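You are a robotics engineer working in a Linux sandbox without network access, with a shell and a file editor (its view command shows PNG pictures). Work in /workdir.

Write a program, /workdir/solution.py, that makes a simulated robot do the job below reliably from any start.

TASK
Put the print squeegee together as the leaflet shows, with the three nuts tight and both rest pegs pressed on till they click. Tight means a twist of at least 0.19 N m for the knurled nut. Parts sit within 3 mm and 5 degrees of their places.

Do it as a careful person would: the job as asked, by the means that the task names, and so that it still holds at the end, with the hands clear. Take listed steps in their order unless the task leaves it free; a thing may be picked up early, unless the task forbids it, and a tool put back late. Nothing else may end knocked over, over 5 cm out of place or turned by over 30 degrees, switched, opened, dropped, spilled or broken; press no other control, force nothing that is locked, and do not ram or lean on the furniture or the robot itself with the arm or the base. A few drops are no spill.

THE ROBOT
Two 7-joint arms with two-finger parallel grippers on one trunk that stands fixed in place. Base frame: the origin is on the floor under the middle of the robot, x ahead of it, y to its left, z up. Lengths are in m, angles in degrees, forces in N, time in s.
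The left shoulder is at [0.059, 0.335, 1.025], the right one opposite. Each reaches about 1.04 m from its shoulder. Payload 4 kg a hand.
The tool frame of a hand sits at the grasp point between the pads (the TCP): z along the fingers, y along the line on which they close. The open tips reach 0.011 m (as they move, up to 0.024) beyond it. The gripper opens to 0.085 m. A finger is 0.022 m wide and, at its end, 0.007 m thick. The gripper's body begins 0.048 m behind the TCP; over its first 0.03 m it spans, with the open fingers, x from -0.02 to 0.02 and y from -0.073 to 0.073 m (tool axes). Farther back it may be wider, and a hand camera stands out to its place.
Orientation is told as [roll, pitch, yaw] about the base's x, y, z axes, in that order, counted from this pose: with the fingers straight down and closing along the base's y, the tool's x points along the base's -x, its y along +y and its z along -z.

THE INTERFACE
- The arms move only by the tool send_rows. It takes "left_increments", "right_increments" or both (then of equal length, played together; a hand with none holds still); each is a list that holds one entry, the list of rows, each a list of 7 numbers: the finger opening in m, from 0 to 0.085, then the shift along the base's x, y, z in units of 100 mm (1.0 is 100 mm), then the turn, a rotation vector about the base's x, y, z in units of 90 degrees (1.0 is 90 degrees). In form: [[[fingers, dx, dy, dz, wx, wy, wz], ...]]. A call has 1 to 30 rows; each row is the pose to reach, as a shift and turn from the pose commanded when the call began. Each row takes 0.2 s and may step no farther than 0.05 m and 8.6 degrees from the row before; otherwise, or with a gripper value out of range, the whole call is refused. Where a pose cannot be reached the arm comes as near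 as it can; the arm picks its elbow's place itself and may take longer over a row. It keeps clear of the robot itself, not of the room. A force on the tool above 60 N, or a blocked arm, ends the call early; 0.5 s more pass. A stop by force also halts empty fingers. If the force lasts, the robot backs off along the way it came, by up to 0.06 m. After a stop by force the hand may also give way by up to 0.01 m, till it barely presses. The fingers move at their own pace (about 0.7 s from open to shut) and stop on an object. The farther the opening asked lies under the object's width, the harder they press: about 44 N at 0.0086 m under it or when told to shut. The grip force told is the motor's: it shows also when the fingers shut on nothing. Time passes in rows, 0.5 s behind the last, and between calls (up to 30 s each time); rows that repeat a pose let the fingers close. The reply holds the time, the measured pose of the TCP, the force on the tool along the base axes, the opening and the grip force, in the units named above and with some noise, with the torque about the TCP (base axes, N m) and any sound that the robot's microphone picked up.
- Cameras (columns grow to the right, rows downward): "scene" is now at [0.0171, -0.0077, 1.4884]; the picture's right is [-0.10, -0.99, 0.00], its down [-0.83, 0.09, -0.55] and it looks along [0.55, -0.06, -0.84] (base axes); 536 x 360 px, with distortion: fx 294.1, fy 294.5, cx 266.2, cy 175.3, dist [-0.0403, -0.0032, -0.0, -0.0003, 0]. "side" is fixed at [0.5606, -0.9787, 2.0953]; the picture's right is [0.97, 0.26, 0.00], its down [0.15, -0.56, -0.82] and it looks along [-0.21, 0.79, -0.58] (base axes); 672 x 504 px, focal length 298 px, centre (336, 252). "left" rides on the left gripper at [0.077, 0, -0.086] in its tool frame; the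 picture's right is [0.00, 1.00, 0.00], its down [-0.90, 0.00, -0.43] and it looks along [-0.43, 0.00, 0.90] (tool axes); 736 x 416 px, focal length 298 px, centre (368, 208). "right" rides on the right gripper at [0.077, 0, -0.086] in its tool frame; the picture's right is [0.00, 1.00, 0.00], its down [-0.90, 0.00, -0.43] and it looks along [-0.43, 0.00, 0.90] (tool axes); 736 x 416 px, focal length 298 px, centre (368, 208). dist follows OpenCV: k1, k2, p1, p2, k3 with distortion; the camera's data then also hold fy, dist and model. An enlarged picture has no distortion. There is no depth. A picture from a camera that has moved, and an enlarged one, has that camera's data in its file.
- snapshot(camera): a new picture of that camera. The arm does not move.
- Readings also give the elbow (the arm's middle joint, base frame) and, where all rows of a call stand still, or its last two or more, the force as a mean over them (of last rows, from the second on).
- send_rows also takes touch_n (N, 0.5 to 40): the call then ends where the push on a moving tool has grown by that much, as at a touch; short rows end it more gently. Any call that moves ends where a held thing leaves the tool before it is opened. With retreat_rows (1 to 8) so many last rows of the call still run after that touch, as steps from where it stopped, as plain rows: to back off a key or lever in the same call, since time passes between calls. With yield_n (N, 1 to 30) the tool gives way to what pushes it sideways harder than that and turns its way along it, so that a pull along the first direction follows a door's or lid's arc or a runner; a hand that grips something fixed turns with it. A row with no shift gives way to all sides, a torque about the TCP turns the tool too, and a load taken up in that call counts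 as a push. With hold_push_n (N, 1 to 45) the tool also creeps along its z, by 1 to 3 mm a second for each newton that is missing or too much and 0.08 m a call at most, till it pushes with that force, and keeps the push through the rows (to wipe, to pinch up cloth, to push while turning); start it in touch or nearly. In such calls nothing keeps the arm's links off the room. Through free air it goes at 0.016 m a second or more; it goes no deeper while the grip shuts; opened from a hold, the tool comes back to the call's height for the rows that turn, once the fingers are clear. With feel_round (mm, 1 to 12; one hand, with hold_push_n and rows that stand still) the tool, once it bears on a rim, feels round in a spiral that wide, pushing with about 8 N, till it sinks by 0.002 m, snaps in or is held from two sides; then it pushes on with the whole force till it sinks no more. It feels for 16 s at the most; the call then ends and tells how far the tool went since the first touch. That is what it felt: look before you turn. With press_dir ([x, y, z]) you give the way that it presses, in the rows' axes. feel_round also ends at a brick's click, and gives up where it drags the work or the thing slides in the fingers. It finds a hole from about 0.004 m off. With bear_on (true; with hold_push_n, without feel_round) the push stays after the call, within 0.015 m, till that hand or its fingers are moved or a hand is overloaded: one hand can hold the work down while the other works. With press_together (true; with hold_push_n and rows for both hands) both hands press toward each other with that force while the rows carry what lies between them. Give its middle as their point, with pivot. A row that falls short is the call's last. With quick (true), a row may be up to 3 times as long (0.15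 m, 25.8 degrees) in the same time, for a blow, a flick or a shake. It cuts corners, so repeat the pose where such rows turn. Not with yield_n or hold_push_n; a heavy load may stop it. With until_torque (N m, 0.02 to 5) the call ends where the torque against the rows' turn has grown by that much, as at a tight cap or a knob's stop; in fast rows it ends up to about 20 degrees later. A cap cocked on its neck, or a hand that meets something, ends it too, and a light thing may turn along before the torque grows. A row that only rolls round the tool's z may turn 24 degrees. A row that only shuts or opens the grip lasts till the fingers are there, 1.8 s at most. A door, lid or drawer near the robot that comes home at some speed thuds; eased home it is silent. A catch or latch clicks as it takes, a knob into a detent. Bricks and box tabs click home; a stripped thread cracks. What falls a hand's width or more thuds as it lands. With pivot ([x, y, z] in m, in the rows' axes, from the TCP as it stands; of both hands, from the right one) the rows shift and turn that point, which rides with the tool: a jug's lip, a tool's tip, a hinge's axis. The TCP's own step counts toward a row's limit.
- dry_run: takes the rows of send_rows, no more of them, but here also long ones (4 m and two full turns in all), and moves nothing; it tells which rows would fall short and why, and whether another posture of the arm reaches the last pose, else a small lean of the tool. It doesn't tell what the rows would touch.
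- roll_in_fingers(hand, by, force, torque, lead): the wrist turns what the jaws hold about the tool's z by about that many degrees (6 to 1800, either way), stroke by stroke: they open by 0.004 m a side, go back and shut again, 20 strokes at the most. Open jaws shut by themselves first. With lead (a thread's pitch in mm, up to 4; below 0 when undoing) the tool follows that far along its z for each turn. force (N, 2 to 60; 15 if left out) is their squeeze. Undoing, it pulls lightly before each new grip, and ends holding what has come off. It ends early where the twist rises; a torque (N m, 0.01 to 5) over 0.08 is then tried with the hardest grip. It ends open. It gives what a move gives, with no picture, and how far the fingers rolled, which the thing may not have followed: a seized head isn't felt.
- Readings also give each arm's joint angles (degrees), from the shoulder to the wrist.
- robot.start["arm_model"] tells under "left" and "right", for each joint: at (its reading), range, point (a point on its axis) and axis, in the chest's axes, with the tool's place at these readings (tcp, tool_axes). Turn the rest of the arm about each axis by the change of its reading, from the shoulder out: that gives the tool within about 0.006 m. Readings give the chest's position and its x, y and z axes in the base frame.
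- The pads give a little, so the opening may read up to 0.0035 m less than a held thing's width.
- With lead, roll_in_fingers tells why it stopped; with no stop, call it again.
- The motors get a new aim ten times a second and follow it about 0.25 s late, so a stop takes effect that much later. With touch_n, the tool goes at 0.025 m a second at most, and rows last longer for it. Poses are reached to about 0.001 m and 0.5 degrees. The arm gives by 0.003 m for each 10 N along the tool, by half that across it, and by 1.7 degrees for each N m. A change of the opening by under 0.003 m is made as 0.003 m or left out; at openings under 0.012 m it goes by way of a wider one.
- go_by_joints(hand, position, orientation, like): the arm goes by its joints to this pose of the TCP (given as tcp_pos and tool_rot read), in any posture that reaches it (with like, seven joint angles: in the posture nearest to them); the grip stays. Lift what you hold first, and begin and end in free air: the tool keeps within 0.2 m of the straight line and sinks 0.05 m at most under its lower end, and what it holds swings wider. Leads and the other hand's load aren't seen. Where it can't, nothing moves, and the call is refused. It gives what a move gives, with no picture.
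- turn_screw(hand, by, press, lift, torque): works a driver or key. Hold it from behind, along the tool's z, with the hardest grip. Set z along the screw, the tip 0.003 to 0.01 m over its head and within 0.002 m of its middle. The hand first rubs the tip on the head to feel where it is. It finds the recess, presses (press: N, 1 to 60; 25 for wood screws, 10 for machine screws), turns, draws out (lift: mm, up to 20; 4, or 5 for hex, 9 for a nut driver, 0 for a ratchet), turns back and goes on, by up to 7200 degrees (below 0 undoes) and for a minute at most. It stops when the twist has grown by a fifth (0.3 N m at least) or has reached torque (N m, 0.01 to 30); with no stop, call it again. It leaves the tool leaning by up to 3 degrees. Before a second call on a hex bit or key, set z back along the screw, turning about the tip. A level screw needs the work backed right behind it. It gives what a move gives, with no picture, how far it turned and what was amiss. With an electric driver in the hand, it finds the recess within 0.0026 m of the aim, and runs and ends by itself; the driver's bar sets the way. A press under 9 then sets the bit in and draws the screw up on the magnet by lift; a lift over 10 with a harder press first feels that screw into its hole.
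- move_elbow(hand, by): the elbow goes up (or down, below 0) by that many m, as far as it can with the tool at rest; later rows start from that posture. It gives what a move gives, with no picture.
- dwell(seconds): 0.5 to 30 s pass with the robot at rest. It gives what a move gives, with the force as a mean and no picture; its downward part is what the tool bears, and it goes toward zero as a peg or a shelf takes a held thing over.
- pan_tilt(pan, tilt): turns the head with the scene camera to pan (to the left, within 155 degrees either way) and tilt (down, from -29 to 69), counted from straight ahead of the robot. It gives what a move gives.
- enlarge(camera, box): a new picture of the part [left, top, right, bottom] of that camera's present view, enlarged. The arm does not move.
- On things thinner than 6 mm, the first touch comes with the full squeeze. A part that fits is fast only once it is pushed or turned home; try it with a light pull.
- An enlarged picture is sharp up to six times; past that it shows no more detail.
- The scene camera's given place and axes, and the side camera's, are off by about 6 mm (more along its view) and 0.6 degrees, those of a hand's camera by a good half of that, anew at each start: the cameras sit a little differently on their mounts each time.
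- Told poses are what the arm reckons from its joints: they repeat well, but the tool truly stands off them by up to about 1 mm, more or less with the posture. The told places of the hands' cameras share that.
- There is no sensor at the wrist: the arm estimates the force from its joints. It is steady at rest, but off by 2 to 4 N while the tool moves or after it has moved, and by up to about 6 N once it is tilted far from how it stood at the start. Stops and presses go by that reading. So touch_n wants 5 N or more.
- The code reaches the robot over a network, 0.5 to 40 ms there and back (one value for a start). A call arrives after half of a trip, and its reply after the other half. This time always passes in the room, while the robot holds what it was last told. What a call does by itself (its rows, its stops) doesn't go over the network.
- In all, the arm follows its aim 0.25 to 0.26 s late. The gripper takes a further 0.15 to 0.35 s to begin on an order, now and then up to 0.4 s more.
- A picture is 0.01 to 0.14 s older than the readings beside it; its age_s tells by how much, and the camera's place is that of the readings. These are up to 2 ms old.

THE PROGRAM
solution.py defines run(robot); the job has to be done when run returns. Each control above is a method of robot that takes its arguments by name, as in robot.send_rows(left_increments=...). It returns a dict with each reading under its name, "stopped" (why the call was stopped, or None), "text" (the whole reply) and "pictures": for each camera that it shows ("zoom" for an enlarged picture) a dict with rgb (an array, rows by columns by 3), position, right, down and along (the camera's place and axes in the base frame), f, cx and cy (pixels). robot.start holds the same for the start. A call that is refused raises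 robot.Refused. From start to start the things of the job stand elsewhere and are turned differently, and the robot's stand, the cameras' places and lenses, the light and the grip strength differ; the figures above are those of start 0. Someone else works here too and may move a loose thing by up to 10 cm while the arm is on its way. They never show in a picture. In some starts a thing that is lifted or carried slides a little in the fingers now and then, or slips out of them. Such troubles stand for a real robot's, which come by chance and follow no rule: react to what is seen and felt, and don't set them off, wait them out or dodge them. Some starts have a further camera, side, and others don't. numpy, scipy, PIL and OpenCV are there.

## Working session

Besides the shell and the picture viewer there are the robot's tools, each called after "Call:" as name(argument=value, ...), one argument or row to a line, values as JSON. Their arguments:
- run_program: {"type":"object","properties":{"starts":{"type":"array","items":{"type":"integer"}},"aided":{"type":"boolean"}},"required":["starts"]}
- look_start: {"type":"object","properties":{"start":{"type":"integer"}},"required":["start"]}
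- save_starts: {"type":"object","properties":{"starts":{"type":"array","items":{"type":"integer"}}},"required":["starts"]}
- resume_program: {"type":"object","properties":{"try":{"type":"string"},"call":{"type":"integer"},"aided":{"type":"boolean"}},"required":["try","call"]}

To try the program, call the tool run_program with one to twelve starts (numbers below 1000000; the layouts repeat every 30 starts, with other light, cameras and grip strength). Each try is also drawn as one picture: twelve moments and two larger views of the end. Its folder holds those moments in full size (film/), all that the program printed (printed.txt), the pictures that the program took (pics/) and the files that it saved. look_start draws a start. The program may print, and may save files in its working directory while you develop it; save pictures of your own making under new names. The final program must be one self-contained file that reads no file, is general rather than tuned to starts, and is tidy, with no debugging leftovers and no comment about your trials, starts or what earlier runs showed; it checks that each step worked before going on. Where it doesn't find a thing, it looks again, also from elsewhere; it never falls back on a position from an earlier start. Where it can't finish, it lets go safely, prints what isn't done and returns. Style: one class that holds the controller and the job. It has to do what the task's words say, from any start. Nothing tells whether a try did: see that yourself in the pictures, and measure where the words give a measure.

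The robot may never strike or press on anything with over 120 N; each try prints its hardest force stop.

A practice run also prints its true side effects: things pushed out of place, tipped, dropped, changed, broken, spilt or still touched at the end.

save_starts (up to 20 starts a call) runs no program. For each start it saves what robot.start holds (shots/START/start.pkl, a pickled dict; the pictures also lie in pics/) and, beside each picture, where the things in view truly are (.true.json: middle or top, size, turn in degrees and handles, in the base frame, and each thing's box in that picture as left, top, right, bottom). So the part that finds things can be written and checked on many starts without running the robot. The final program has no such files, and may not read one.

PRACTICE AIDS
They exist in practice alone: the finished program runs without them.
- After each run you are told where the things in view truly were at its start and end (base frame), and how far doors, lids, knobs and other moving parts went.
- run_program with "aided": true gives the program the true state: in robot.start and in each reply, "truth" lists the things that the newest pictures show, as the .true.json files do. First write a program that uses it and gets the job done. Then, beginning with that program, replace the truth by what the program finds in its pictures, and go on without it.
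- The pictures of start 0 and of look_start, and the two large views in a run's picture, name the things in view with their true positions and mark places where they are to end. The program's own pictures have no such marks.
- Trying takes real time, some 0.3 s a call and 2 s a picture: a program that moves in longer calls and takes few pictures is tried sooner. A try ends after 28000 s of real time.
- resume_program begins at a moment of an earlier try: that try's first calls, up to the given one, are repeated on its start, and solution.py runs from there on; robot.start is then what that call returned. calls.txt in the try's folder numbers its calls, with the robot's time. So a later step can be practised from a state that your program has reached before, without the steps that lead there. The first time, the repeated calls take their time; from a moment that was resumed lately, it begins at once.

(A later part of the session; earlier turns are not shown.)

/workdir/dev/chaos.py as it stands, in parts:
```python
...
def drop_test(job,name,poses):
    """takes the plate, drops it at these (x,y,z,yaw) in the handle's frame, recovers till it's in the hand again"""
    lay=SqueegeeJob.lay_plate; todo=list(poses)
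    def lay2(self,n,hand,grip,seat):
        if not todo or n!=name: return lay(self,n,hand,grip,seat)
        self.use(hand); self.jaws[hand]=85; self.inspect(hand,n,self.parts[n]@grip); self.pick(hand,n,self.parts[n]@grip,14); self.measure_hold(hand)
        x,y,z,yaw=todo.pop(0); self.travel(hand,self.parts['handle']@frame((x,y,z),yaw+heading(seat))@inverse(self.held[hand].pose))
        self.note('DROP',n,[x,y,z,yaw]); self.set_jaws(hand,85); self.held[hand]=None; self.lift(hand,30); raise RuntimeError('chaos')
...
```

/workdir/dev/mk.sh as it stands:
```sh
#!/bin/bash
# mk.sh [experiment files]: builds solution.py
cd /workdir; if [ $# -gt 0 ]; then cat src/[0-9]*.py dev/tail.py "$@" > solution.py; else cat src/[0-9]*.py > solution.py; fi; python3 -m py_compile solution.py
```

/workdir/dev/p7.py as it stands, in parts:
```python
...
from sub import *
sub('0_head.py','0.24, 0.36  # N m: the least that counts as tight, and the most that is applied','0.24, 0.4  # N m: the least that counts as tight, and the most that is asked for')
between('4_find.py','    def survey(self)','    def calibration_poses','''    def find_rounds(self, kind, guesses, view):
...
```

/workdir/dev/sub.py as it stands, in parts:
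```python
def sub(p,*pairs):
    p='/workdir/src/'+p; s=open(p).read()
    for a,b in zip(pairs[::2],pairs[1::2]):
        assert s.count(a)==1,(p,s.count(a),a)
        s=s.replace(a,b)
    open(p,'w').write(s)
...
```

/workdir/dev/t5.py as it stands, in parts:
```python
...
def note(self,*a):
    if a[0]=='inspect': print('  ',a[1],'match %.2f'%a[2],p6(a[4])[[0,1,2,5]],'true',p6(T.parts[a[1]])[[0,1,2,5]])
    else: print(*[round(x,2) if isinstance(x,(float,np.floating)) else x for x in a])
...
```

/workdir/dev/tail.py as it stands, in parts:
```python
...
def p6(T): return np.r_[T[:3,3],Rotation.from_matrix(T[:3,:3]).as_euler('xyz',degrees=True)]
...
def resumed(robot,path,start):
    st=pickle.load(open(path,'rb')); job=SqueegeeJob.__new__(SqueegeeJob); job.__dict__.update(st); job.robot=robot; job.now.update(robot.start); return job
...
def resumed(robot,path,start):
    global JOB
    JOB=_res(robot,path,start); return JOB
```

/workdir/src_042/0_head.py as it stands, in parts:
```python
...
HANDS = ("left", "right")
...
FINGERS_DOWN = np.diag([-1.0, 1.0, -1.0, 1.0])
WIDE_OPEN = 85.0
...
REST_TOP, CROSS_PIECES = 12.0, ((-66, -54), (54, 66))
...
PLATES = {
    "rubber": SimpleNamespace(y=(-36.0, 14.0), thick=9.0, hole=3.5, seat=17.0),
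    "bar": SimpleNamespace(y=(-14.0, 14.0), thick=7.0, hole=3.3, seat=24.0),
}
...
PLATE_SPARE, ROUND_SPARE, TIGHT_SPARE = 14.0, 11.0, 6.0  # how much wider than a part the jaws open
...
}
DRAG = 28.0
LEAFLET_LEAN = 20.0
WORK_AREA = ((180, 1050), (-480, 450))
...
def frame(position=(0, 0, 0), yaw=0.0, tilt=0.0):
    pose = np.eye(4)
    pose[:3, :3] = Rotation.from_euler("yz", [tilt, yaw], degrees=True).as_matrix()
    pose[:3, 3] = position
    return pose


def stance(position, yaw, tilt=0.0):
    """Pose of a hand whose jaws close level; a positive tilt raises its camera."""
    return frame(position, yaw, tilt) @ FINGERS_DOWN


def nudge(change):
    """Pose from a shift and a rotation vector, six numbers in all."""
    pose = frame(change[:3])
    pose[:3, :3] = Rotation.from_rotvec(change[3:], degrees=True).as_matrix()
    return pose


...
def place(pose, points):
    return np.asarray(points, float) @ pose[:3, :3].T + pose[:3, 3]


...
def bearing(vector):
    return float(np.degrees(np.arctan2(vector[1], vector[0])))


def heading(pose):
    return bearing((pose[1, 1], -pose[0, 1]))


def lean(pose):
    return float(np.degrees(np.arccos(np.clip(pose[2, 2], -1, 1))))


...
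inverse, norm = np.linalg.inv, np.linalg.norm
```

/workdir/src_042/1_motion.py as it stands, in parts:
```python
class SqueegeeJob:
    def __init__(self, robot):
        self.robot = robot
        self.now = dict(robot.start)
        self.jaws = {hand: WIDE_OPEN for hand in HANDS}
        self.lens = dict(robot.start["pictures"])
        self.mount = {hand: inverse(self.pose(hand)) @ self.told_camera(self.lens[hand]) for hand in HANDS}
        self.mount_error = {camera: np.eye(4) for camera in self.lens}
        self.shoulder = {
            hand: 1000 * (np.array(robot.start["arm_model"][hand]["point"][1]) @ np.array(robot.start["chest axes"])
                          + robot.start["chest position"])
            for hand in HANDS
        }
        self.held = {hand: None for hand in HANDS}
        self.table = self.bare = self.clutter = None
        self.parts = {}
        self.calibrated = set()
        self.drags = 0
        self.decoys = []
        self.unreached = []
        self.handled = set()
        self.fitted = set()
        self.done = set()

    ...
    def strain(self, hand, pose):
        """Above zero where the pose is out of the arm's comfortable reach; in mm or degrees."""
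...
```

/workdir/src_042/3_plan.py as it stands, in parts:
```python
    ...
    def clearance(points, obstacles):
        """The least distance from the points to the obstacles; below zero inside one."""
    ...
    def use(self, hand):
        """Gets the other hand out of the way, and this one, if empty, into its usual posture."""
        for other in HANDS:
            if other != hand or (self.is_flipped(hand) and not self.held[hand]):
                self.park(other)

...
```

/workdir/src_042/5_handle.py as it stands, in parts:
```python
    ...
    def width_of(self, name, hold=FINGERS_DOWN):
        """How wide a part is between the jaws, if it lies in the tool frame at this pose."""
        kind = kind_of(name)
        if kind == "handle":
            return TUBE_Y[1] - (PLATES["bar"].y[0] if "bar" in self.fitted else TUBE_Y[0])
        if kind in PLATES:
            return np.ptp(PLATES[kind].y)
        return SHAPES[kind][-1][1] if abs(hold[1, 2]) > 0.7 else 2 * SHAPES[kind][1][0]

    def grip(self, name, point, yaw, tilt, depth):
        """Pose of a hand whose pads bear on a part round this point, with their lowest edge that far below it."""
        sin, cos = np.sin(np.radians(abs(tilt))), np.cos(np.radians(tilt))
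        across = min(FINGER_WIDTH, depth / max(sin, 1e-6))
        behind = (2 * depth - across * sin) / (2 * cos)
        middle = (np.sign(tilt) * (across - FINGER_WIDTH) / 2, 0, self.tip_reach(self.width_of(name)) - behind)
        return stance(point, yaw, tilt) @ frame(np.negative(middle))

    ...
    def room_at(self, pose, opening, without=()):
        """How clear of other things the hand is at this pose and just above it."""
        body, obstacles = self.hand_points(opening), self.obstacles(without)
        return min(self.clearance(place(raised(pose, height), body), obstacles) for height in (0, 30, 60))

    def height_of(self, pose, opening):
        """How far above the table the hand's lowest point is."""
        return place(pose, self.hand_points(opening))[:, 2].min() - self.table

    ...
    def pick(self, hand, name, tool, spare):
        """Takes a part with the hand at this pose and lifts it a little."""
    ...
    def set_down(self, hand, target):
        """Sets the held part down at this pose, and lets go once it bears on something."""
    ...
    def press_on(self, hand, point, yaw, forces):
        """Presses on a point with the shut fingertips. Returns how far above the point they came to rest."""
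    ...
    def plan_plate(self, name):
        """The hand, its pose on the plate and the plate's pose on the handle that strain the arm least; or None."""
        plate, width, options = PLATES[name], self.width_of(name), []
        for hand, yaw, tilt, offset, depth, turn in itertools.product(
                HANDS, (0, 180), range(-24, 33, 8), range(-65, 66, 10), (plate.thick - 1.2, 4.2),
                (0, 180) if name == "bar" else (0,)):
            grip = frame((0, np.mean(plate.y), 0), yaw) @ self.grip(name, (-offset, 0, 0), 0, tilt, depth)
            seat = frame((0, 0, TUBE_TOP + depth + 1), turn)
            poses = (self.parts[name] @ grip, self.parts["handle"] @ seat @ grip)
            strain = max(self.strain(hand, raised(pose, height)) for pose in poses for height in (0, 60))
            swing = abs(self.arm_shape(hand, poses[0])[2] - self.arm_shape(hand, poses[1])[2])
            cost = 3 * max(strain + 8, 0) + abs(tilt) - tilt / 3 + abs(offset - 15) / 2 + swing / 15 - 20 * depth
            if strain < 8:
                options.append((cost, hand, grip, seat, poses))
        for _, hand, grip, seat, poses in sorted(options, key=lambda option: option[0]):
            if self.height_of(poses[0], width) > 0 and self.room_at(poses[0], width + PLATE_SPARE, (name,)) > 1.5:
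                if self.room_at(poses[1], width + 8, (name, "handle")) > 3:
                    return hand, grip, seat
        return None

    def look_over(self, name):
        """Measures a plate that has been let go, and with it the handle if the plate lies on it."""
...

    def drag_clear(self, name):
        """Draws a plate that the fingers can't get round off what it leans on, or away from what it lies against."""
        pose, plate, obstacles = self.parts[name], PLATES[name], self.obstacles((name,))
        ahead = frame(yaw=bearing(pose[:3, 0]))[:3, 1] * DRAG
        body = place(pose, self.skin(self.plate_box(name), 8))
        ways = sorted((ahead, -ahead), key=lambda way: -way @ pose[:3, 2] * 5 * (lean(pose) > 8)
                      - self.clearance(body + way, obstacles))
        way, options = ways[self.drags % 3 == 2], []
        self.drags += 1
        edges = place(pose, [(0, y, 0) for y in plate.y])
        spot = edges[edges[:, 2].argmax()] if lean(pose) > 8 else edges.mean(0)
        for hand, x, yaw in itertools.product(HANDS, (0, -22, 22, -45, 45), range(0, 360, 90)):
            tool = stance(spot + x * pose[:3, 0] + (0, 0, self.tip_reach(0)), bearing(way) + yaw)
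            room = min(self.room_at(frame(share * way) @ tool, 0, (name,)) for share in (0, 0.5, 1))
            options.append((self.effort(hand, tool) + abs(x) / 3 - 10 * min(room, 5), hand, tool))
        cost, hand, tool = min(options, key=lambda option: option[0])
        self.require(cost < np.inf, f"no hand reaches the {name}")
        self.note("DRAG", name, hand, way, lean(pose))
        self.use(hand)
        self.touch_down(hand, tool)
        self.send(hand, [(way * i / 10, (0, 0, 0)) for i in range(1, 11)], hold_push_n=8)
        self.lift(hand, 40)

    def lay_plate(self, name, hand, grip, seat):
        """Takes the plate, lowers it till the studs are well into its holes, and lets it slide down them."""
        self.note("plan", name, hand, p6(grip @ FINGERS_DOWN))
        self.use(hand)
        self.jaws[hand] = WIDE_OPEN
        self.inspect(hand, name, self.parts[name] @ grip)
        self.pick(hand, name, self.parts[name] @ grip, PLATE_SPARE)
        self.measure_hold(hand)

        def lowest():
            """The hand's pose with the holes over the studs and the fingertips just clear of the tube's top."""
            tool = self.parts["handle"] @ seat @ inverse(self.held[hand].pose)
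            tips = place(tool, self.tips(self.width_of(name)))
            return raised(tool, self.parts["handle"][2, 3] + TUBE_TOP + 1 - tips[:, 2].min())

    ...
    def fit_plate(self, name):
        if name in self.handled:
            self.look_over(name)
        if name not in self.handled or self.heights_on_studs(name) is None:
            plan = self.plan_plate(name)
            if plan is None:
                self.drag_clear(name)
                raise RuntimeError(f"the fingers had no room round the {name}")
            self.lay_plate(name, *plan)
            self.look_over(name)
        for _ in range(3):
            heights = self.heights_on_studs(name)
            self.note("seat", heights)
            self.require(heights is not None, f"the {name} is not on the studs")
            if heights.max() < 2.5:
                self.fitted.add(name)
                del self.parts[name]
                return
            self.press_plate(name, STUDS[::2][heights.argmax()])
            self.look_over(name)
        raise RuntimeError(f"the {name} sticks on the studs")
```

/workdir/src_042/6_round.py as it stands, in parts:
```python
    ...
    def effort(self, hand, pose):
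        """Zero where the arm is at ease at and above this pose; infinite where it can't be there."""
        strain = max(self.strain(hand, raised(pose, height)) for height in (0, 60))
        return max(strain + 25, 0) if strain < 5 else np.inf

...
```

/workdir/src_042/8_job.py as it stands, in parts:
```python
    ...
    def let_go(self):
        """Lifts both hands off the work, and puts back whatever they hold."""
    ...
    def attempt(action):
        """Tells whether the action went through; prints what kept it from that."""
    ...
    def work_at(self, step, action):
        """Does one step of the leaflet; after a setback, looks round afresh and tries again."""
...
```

View /workdir/pics/m.png

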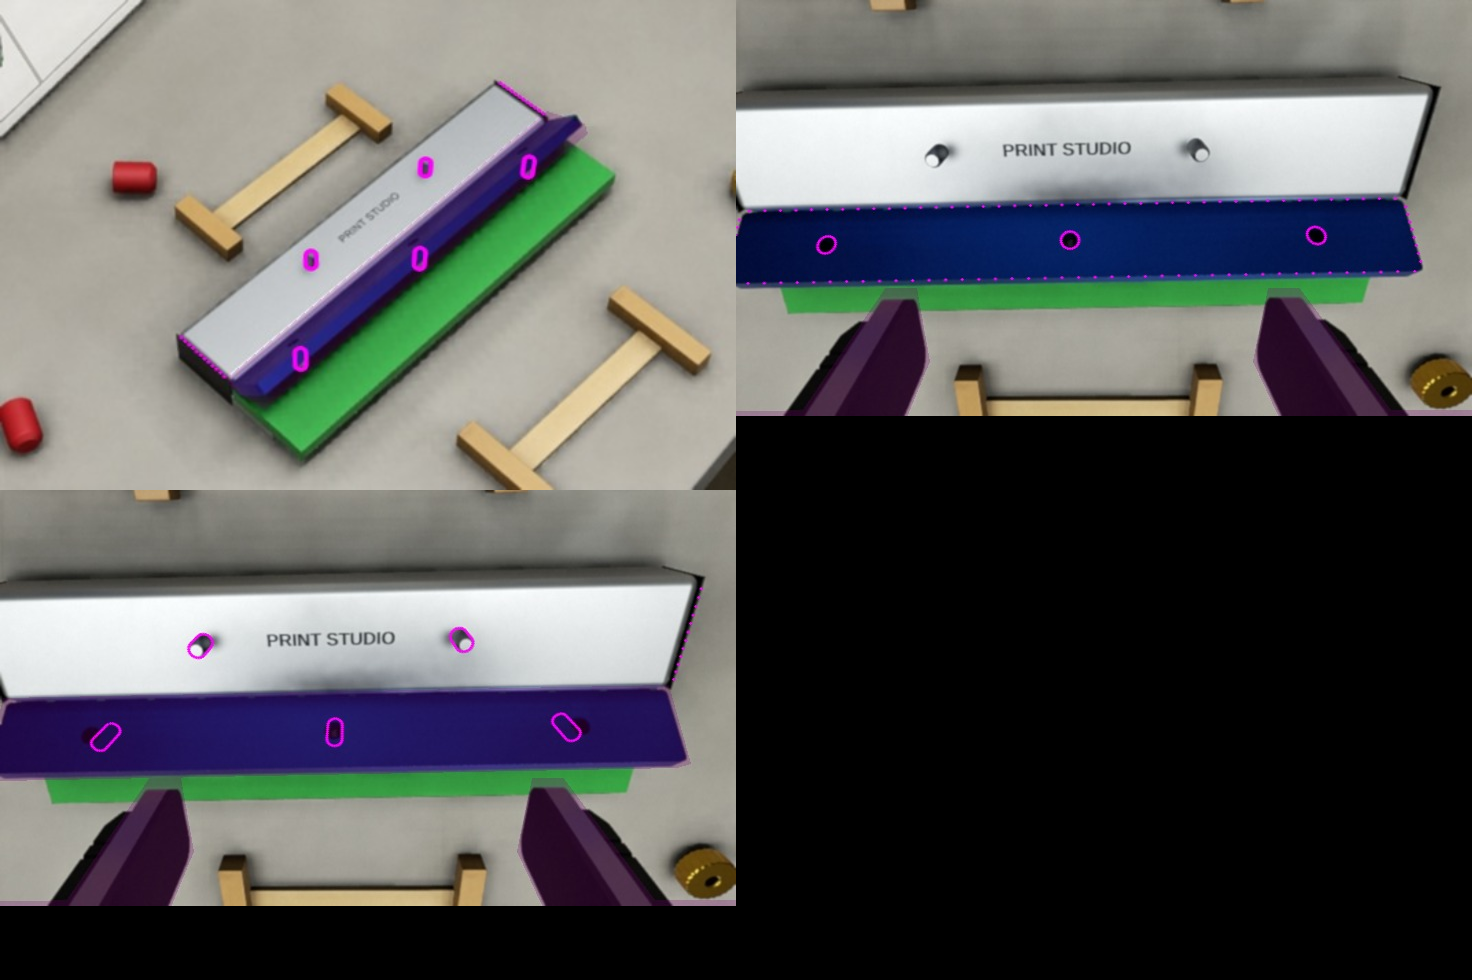

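```bash
cd /workdir && tail -3 runs/044_start24/calls.txt; cat > dev/e16.py <<'E'

def rel(job): return p6(inverse(job.parts['handle'])@job.parts['bar'])
def run(robot):
    job=resumed(robot,'/workdir/runs/044_start24/wedged.pkl',0)
    for dy,forces in ((-8,[15,30]),(-12,[15,30])):
        H=job.parts['handle']; pose=job.parts['bar']
        edges=place(pose,[(22,y,0) for y in (-14,14)]); spot=edges[edges[:,2].argmax()]
        point=spot+(dy+4)*H[:3,1]
        yaws = heading(H) + np.arange(0, 360, 180)
        hand, yaw = min(itertools.product(HANDS, yaws), key=lambda way: job.strain(way[0], stance(point, way[1])))
        job.use(hand); job.note('gap',job.press_on(hand,point,yaw,forces)); job.look_over('bar'); job.note('REL',rel(job))
        if abs(rel(job)[3])<30: break
E
dev/mk.sh dev/e16.py
```

```text
127 204.0 s send_rows
128 205.0 s dwell
129 205.0 s enlarge
```

Call:
resume_program(
  try="044_start24",
  call=129,
)

```text
start 24: the program ran to its end; ended at 245 s after 22 calls; force stops 0; side effects: none; picture: runs/045_start24/film.png
truly, at the start (base frame, m): squeegee handle middle [0.56, -0.078, 0.757], turned -49.0 degrees; squeegee rubber middle [0.466, -0.169, 0.756], turned -49.0 degrees; clamp bar middle [0.627, -0.022, 0.755], turned -49.0 degrees; knurled nut middle [0.83, -0.11, 0.747], turned -36.0 degrees; knurled nut middle [0.598, -0.287, 0.747], turned 9.0 degrees; knurled nut middle [0.805, -0.163, 0.747], turned -173.0 degrees; rest peg middle [0.623, 0.064, 0.749], turned -94.0 degrees; rest peg middle [0.465, 0.12, 0.749], turned -161.0 degrees; batten rest middle [0.627, -0.022, 0.746], turned -49.0 degrees; batten rest middle [0.466, -0.169, 0.746], turned -49.0 degrees; motor plug middle [0.689, -0.423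, 0.746], turned 45.0 degrees; motor plug middle [0.733, -0.379, 0.746], turned 45.0 degrees; motor plug middle [0.737, -0.426, 0.746], turned 45.0 degrees; leaflet middle [0.833, 0.133, 0.873], turned -37.0 degrees; motor plug middle [0.777, -0.335, 0.746], turned 45.0 degrees; motor plug middle [0.78, -0.383, 0.746], turned 45.0 degrees
truly, at the end (base frame, m): squeegee handle middle [0.563, -0.077, 0.757], turned -48.0 degrees; squeegee rubber middle [0.539, -0.097, 0.752], turned -48.0 degrees; clamp bar middle [0.549, -0.088, 0.77], turned -48.0 degrees; knurled nut middle [0.598, -0.287, 0.747], turned 9.0 degrees; rest peg middle [0.623, 0.064, 0.749], turned -94.0 degrees; rest peg middle [0.465, 0.12, 0.749], turned -161.0 degrees; batten rest middle [0.627, -0.022, 0.746], turned -49.0 degrees; batten rest middle [0.466, -0.169, 0.746], turned -49.0 degrees; wired breadboard middle [0.71, 0.619, 0.91], turned -33.0 degrees; leaflet middle [0.833, 0.133, 0.873], turned -37.0 degrees; motor plug middle [0.777, -0.335, 0.746], turned 45.0 degrees; motor plug middle [0.733, -0.379, 0.746], turned 45.0 degrees; wire reel middle [0.657, 0.757, 0.914], turned -45.0 degrees; motor plug middle [0.689, -0.423, 0.746], turned 45.0 degrees; motor plug middle [0.78, -0.383, 0.746], turned 45.0 degrees; motor plug middle [0.737, -0.426, 0.746], turned 45.0 degrees
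```

```bash
cd /workdir && cut -c1-200 runs/045_start24/out.txt; python3 - <<'E'
exec(open('dev/off.py').read())
import os
d='runs/045_start24/film/'; print(sorted(os.listdir(d)))
E
```

```text
 215.3    touch 5.61 19.8 [-0.2, -0.5, 2.0] []
 216.7    touch 5.61 0.0 [-0.3, -0.4, 2.1] []
 218.8 pressed -0.69 [-1.4, -1.6, 14.7] None
 220.9 pressed -5.09 [-3.3, -2.8, 27.5] None
 222.2 gap -5.09
 226.6 v00_inspect_bar.jpg match 0.95 change [ 0.06  0.04  0.14  0.02 -0.02  0.02] at [550.97 -86.09 773.5  -45.62  -0.04 -48.22]
 226.6 v01_inspect_handle.jpg match 0.99 change [ 0.17  0.22 -0.3  -0.    0.02 -0.4 ] at [546.62 -89.97 740.8   -0.     0.06 -48.53]
 226.6 REL [ -0.06   5.82  32.7  -45.62  -0.1    0.32]
 234.4    touch 2.84 23.2 [0.3, 0.6, 2.4] []
 237.7 pressed -4.06 [-1.3, -0.6, 14.3] None
 239.8 pressed -9.06 [-2.6, -1.7, 26.2] None
 241.1 gap -9.06
 245.3 v02_inspect_bar.jpg match 0.97 change [-0.    0.06  0.09 -0.42  0.    0.09] at [551.05 -86.02 773.52 -46.04   0.02 -48.16]
 245.3 v03_inspect_handle.jpg match 0.99 change [-0.02  0.12 -0.02  0.    0.03  0.08] at [546.7  -89.87 740.77  -0.     0.09 -48.45]
 245.3 REL [ -0.05   5.82  32.75 -46.04  -0.06   0.29]
['00_185s.png', '01_185s.png', '02_196s.png', '03_196s.png', '04_208s.png', '05_208s.png', '06_221s.png', '07_221s.png', '08_234s.png', '09_234s.png', '10_245s.png', '11_245s.png']
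```

```bash
cd /workdir && grep -n "def effort" -A10 src/*.py | cut -c1-170; cat dev/sub.py; python3 - <<'E'
import re
p='/workdir/src/5_handle.py'; s=open(p).read()
s=s.replace('''            return np.ptp(PLATES[kind].y)
''','''            return PLATES[kind].thick if abs(hold[1, 2]) > 0.7 else np.ptp(PLATES[kind].y)
''')
s=s.replace('''    def drag_clear(self, name):
''','''    def tip_onto_rest(self, name):
        """Takes a steeply leaning plate by its faces, which stands it on edge, and tips it over onto its rest.

        Tells whether there was a way to do so.
        """
        pose, plate, rest = self.parts[name], PLATES[name], self.parts.get("rest of " + name)
        roll, width = bearing((pose[2, 2], pose[2, 1])), self.width_of(name)
        spare = 2 * width * abs(np.cos(np.radians(roll))) + 8
        if rest is None or abs(roll) < 40 or plate.thick + spare > WIDE_OPEN:
            return False
        side, foot = np.sign(roll), np.array([0, plate.y[int(roll < 0)], -plate.thick])

        def on_edge(base, angle):
            return base @ nudge((0, 0, 0, side * angle, 0, 0)) @ frame(-foot)

        base = pose @ frame(foot) @ nudge((0, 0, 0, -roll, 0, 0))
        upright, options = on_edge(base @ frame((0, side * plate.thick / 2, 0)), 90), []
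        depth = width * (1 - np.sin(np.radians(abs(roll)))) + 9
        for hand, x, yaw, tilt, turn in itertools.product(
                HANDS, (-22, 22), (0, 180), (0, -12, 12, 24), (0, 180) if name == "bar" else (0,)):
            target = on_edge(rest @ frame(yaw=turn) @ frame((0, foot[1], REST_TOP)), 60)
            tool = base @ self.grip(name, (x, 0, width), yaw, tilt, depth)
            last = target @ inverse(upright) @ tool
            cost = self.effort(hand, tool) + self.effort(hand, last) + abs(tilt)
            if cost < np.inf and self.room_at(last, plate.thick + 8, (name,)) > 2:
                if min(self.room_at(tool, plate.thick + gap, (name,)) for gap in (0, spare)) > 1:
                    options.append((cost, hand, tool, target))
        if not options:
            return False
        _, hand, tool, target = min(options, key=lambda option: option[0])
        self.note("PINCH", name, hand, roll, p6(tool @ FINGERS_DOWN))
        self.pinches += 1
        self.use(hand)
        self.parts[name] = upright
        self.pick(hand, name, tool, spare)
        self.set_down(hand, target)
        return True

    def drag_clear(self, name):
''')
s=s.replace('''            if plan is None:
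                self.drag_clear(name)
''','''            if plan is None:
                if self.pinches > self.drags or not self.tip_onto_rest(name):
                    self.drag_clear(name)
''')
open(p,'w').write(s)
p='/workdir/src/1_motion.py'; s=open(p).read()
s=s.replace("        self.drags = 0\n","        self.drags = self.pinches = 0\n")
open(p,'w').write(s)
E
cat > dev/e16.py <<'E'

def run(robot):
    job=resumed(robot,'/workdir/runs/044_start24/wedged.pkl',0); job.pinches=0
    job.work_at('bar',partial(job.fit_part,'bar')); job.let_go(); print(job.done)
E
dev/mk.sh dev/e16.py
```

```text
src/6_round.py:113:    def effort(self, hand, pose):
src/6_round.py-114-        """Zero where the arm is at ease at and above this pose; infinite where it can't be there."""
src/6_round.py-115-        strain = max(self.strain(hand, raised(pose, height)) for height in (0, 60))
src/6_round.py-116-        return max(strain + 25, 0) if strain < 5 else np.inf
src/6_round.py-117-
src/6_round.py-118-    def crowding(self, pose):
src/6_round.py-119-        """Grows with how much of the hand is over things on the table whose shape is not known."""
src/6_round.py-120-        body = place(pose, corners((-40, 0, 50, 100), (-70, 0, 70), (0, -50, -100, -150)))
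src/6_round.py-121-        return 60 * self.on_map(self.clutter, body).mean()
src/6_round.py-122-
src/6_round.py-123-    def is_clear(self, name, pose, tool, spare):
def sub(p,*pairs):
    p='/workdir/src/'+p; s=open(p).read()
    for a,b in zip(pairs[::2],pairs[1::2]):
        assert s.count(a)==1,(p,s.count(a),a)
        s=s.replace(a,b)
    open(p,'w').write(s)
def between(p,a,b,new):
    p='/workdir/src/'+p; s=open(p).read(); i=s.index(a); k=s.index(b,i+1) if b else len(s)
    open(p,'w').write(s[:i]+new+s[k:])
```

Call:
resume_program(
  try="044_start24",
  call=129,
)

```text
start 24: the program ran to its end; ended at 379 s after 90 calls; force stops 0; side effects: none; picture: runs/046_start24/film.png
truly, at the start (base frame, m): squeegee handle middle [0.56, -0.078, 0.757], turned -49.0 degrees; squeegee rubber middle [0.466, -0.169, 0.756], turned -49.0 degrees; clamp bar middle [0.627, -0.022, 0.755], turned -49.0 degrees; knurled nut middle [0.83, -0.11, 0.747], turned -36.0 degrees; knurled nut middle [0.598, -0.287, 0.747], turned 9.0 degrees; knurled nut middle [0.805, -0.163, 0.747], turned -173.0 degrees; rest peg middle [0.623, 0.064, 0.749], turned -94.0 degrees; rest peg middle [0.465, 0.12, 0.749], turned -161.0 degrees; batten rest middle [0.627, -0.022, 0.746], turned -49.0 degrees; batten rest middle [0.466, -0.169, 0.746], turned -49.0 degrees; motor plug middle [0.689, -0.423, 0.746], turned 45.0 degrees; motor plug middle [0.733, -0.379, 0.746], turned 45.0 degrees; motor plug middle [0.737, -0.426, 0.746], turned 45.0 degrees; leaflet middle [0.833, 0.133, 0.873], turned -37.0 degrees; motor plug middle [0.777, -0.335, 0.746], turned 45.0 degrees; motor plug middle [0.78, -0.383, 0.746], turned 45.0 degrees
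truly, at the end (base frame, m): squeegee handle middle [0.563, -0.076, 0.757], turned -49.0 degrees; squeegee rubber middle [0.539, -0.097, 0.752], turned -49.0 degrees; clamp bar middle [0.547, -0.09, 0.76], turned -49.0 degrees; knurled nut middle [0.83, -0.11, 0.747], turned -36.0 degrees; knurled nut middle [0.598, -0.287, 0.747], turned 9.0 degrees; knurled nut middle [0.805, -0.163, 0.747], turned -173.0 degrees; rest peg middle [0.681, 0.118, 0.749], turned -122.0 degrees; rest peg middle [0.465, 0.12, 0.749], turned -161.0 degrees; wired breadboard middle [0.71, 0.619, 0.91], turned -33.0 degrees; wire reel middle [0.657, 0.757, 0.914], turned -45.0 degrees; motor plug middle [0.689, -0.423, 0.746], turned 45.0 degrees; motor plug middle [0.737, -0.426, 0.746], turned 45.0 degrees; batten rest middle [0.466, -0.169, 0.746], turned -49.0 degrees; motor plug middle [0.733, -0.379, 0.746], turned 45.0 degrees; wire reel middle [0.838, 0.536, 0.914], turned -45.0 degrees; motor plug middle [0.78, -0.383, 0.746], turned 45.0 degrees
Setback: the fingers had no room round the bar
Setback: the left arm was stopped on its way: stopped in row 5 (left hand): the held thing left the tool; the commanded pose is now the measured one
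Setback: the fingers had no room round the bar
{'bar', 'rubber'}
```

```bash
cd /workdir && grep -v "guess\|   \[" runs/046_start24/out.txt | cut -c1-190 | head -50
```

```text
 207.0 v00_inspect_bar.jpg match 0.96 change [ 0.13  0.15  0.35 -0.64 -0.05  0.08] at [551.18 -85.99 773.57 -46.28  -0.01 -48.16]
 207.0 v01_inspect_handle.jpg match 0.99 change [ 0.2   0.45 -0.25 -0.    0.02 -0.37] at [546.82 -89.83 740.85  -0.     0.06 -48.5 ]
 207.0 PINCH bar right -46.28 [539.94 -66.52 793.61   0.    -0.01 -48.16]
 218.6 gripped bar 6.7 27.5
 227.2    touch 9.22 11.9 [0.1, 1.0, 1.9] []
 229.1    touch 9.22 0.0 [0.2, 1.3, 1.8] []
 229.1 set down 0.22
 231.7 SETBACK the fingers had no room round the bar ['fit_part']
 237.6 leaflet 0.6733161
 243.9 v02_inspect_bar.jpg match 0.98 change [0. 0. 0. 0. 0. 0.] at [624.15 -17.31 760.41   0.01   0.02 -47.91]
 246.1 v03_inspect_handle.jpg match 0.91 change [ 0.  0.  0. -0.  0. -0.] at [547.04 -88.68 740.18   0.     0.02 -48.37]
 246.1 survey [] {'leaflet': [770.0, 64.0, 741.0], 'rest of rubber': [473.0, -162.0, 741.0], 'bar': [624.0, -17.0, 760.0], 'rest of bar': [625.0, -20.0, 741.0], 'handle': [547.0, -89.0, 740.
 251.4 v04_inspect_bar.jpg match 1.00 change [ 1.95  0.16  0.29 -0.4  -0.06 -0.1 ] at [625.58 -18.66 760.7   -0.39  -0.04 -48.  ]
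 251.4 plan bar left [ 15.    -0.    17.97   0.     0.   180.  ]
 261.9 v05_inspect_bar.jpg match 1.00 change [ 1.56 -0.24 -0.97  0.34  0.21 -0.39] at [626.44 -19.98 759.73  -0.05   0.17 -48.4 ]
 268.6 gripped bar 28.2 27.8
 271.0 v06_hold_bar.jpg match 1.00 change [ 0.05  1.21 -0.17 -0.01 -0.14  0.06] at [626.88 -19.11 784.76  -0.07   0.03 -48.34]
 272.4 SETBACK the left arm was stopped on its way: stopped in row 5 (left hand): the held thing left the tool; the commanded pose is now the measured one ['fit_part', 'fit_plate', 'lay_plat
 277.4 leaflet 0.6173336
 283.7 v07_inspect_bar.jpg match 0.99 change [0. 0. 0. 0. 0. 0.] at [601.98 -24.96 749.08  -0.01  -0.03 129.21]
 285.9 v08_inspect_handle.jpg match 0.90 change [0. 0. 0. 0. 0. 0.] at [546.89 -88.67 740.29   0.     0.01 -48.37]
 285.9 survey [] {'leaflet': [776.0, 70.0, 741.0], 'rest of rubber': [473.0, -162.0, 741.0], 'bar': [602.0, -25.0, 749.0], 'rest of bar': [625.0, -20.0, 741.0], 'handle': [547.0, -89.0, 740.
 291.4 v09_inspect_bar.jpg match 1.00 change [-2.14 -1.   -0.58  0.89  0.02 -0.09] at [604.11 -25.99 748.5    0.88  -0.   129.12]
 291.4 DRAG bar left [21.72 17.67 -0.  ] 0.88
 309.9    touch 4.46 21.1 [-0.6, 1.9, 0.9] []
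 315.4 SETBACK the fingers had no room round the bar ['fit_part']
 321.5 leaflet 0.61862755
 328.0 v10_inspect_bar.jpg match 0.97 change [0. 0. 0. 0. 0. 0.] at [623.3   -7.78 748.92  -0.02  -0.04 133.69]
 330.3 v11_inspect_handle.jpg match 0.90 change [ 0.  0.  0. -0.  0. -0.] at [546.97 -88.71 740.2    0.     0.02 -48.34]
 330.3 survey [] {'leaflet': [776.0, 70.0, 741.0], 'rest of rubber': [473.0, -162.0, 741.0], 'bar': [623.0, -8.0, 749.0], 'rest of bar': [625.0, -20.0, 741.0], 'handle': [547.0, -89.0, 740.0
 335.9 v12_inspect_bar.jpg match 0.98 change [-2.22 -0.6  -0.24  0.45  0.04 -0.07] at [625.27  -8.97 748.68   0.43   0.01 133.62]
 335.9 plan bar left [-15.     0.    17.97   0.     0.     0.  ]
 346.4 v13_inspect_bar.jpg match 1.00 change [-1.13  0.54 -0.62 -0.14 -0.15 -0.35] at [625.66 -10.16 748.07   0.29  -0.14 133.26]
 352.7 gripped bar 28.2 27.9
 355.1 v14_hold_bar.jpg match 1.00 change [-0.61 -0.59  0.55 -0.    0.1   0.13] at [626.11  -9.5  772.71   0.28  -0.04 133.39]
 358.7 v15_inspect_handle.jpg match 0.93 change [ 1.89 -0.89  0.5   0.    0.02 -0.53] at [547.56 -90.71 740.7    0.     0.03 -48.88]
 362.0 v16_hold_bar.jpg match 0.95 change [-0.01  0.02  0.11  0.   -0.21  0.03] at [547.36 -91.38 785.05  -0.12  -0.36 131.02]
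 362.9 aim [-0.11 -0.53 -0.41  0.18 -0.09  0.1 ]
 365.4 in by 6.85
 372.4 v17_inspect_bar.jpg match 0.92 change [ 0.82 -0.63 -0.01  0.76  0.2  -0.09] at [547.5  -89.7  764.69   0.76   0.17 131.03]
 372.4 v18_inspect_handle.jpg match 1.00 change [-0.18  0.57 -0.68 -0.   -0.   -0.15] at [547.87 -90.2  740.02   0.     0.03 -49.03]
 372.4 seat [0.35 0.98]
```

View /workdir/runs/046_start24/film.png

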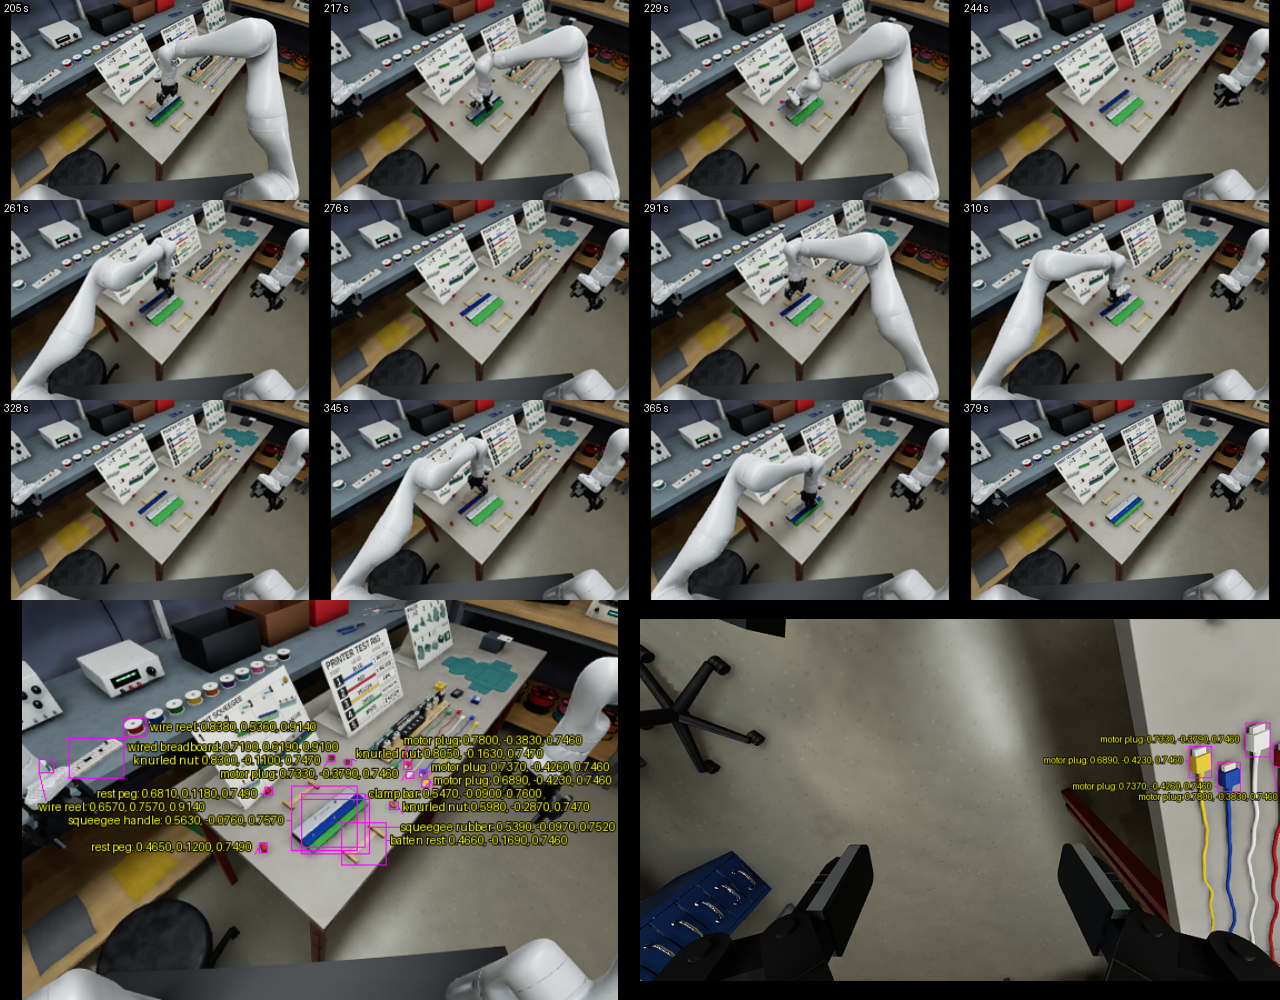

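```bash
cd /workdir && python3 - <<'E'
exec(open('dev/sub.py').read())
sub('5_handle.py',
'''        """The hand, its pose on the plate and the plate's pose on the handle that strain the arm least; or None."""
''','''        """The hand, its pose on the plate, its spare opening and the plate's pose on the handle; or None."""
''',
'''        for _, hand, grip, seat, poses in sorted(options, key=lambda option: option[0]):
            if self.height_of(poses[0], width) > 0 and self.room_at(poses[0], width + PLATE_SPARE, (name,)) > 1.5:
                if self.room_at(poses[1], width + 8, (name, "handle")) > 3:
                    return hand, grip, seat
''','''        options.sort(key=lambda option: option[0])
        for spare, (_, hand, grip, seat, poses) in itertools.product((PLATE_SPARE, TIGHT_SPARE), options):
            if self.height_of(poses[0], width) > 0 and self.room_at(poses[0], width + spare, (name,)) > 1.5:
                if self.room_at(poses[1], width + 8, (name, "handle")) > 3:
                    return hand, grip, spare, seat
''',
'def lay_plate(self, name, hand, grip, seat):','def lay_plate(self, name, hand, grip, spare, seat):',
'self.pick(hand, name, self.parts[name] @ grip, PLATE_SPARE)','self.pick(hand, name, self.parts[name] @ grip, spare)',
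'self.note("plan", name, hand, p6(grip @ FINGERS_DOWN))','self.note("plan", name, hand, p6(grip @ FINGERS_DOWN), spare)',
'''        ahead = frame(yaw=bearing(pose[:3, 0]))[:3, 1] * DRAG
''','''        leans = lean(pose) > 8
        ahead = frame(yaw=bearing(pose[:3, 0]))[:3, 1] * (LONG_DRAG if leans else SHORT_DRAG)
''',
'''        ways = sorted((ahead, -ahead), key=lambda way: -way @ pose[:3, 2] * 5 * (lean(pose) > 8)
                      - self.clearance(body + way, obstacles))
''','''        ways = sorted((ahead, -ahead),
                      key=lambda way: -way @ pose[:3, 2] * 5 * leans - self.clearance(body + way, obstacles))
''',
'if lean(pose) > 8 else edges.mean(0)','if leans else edges.mean(0)')
sub('0_head.py','DRAG = 28.0\n','SHORT_DRAG, LONG_DRAG = 17.0, 28.0\n')
E
sed -i 's/def lay2(self,n,hand,grip,seat):/def lay2(self,n,hand,grip,spare,seat):/; s/return lay(self,n,hand,grip,seat)/return lay(self,n,hand,grip,spare,seat)/; s/self.pick(hand,n,self.parts\[n\]@grip,14)/self.pick(hand,n,self.parts[n]@grip,spare)/' dev/chaos.py
sed -n 1,27p dev/chaos.py | cut -c1-150 | grep -n "^def \|^Squee\|^[a-zA-Z_]*=" 
cat > dev/e17.py <<'E'

def run(robot):
    job=SqueegeeJob(robot); job.attempt(job.prepare); job.note('STEP','rubber'); rng=np.random.default_rng(int(job.now['left_tcp_pos'][0]*1e5)); U=rng.uniform
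    drop_test(job,'rubber',[(round(U(-3,3)),round(U(12,30)),round(U(50,70)),0)]); job.note('STEP','bar')
    if 'rubber' in job.done:
        y=(inverse(job.parts['handle'])@job.parts['rest of bar'])[1,3]; job.note('rest y',y)
        slot=lambda:(round(U(-1.5,1.5),1),round(U(3,9),1),round(U(42,70)),0)
        drop_test(job,'bar',[slot(),slot(),(round(U(-10,10)),round(y-np.sign(y)*U(10,35)),round(U(50,80)),round(U(-4,4)))])
    job.attempt(job.let_go); print(job.done)
E
dev/mk.sh dev/chaos.py dev/e17.py
```

```text
2:def chaos(job,left,rows=(1,60),p=1.0):
17:def run_steps(job,steps,prepare=True):
23:_att=SqueegeeJob.attempt
24:def att(self,action):
27:SqueegeeJob.attempt=att
```

```bash
cd /workdir && sed -n 23,27p dev/chaos.py
```

```text
_att=SqueegeeJob.attempt
def att(self,action):
    import io,contextlib
    with contextlib.redirect_stdout(io.StringIO()): return _att(self,action)
SqueegeeJob.attempt=att
```

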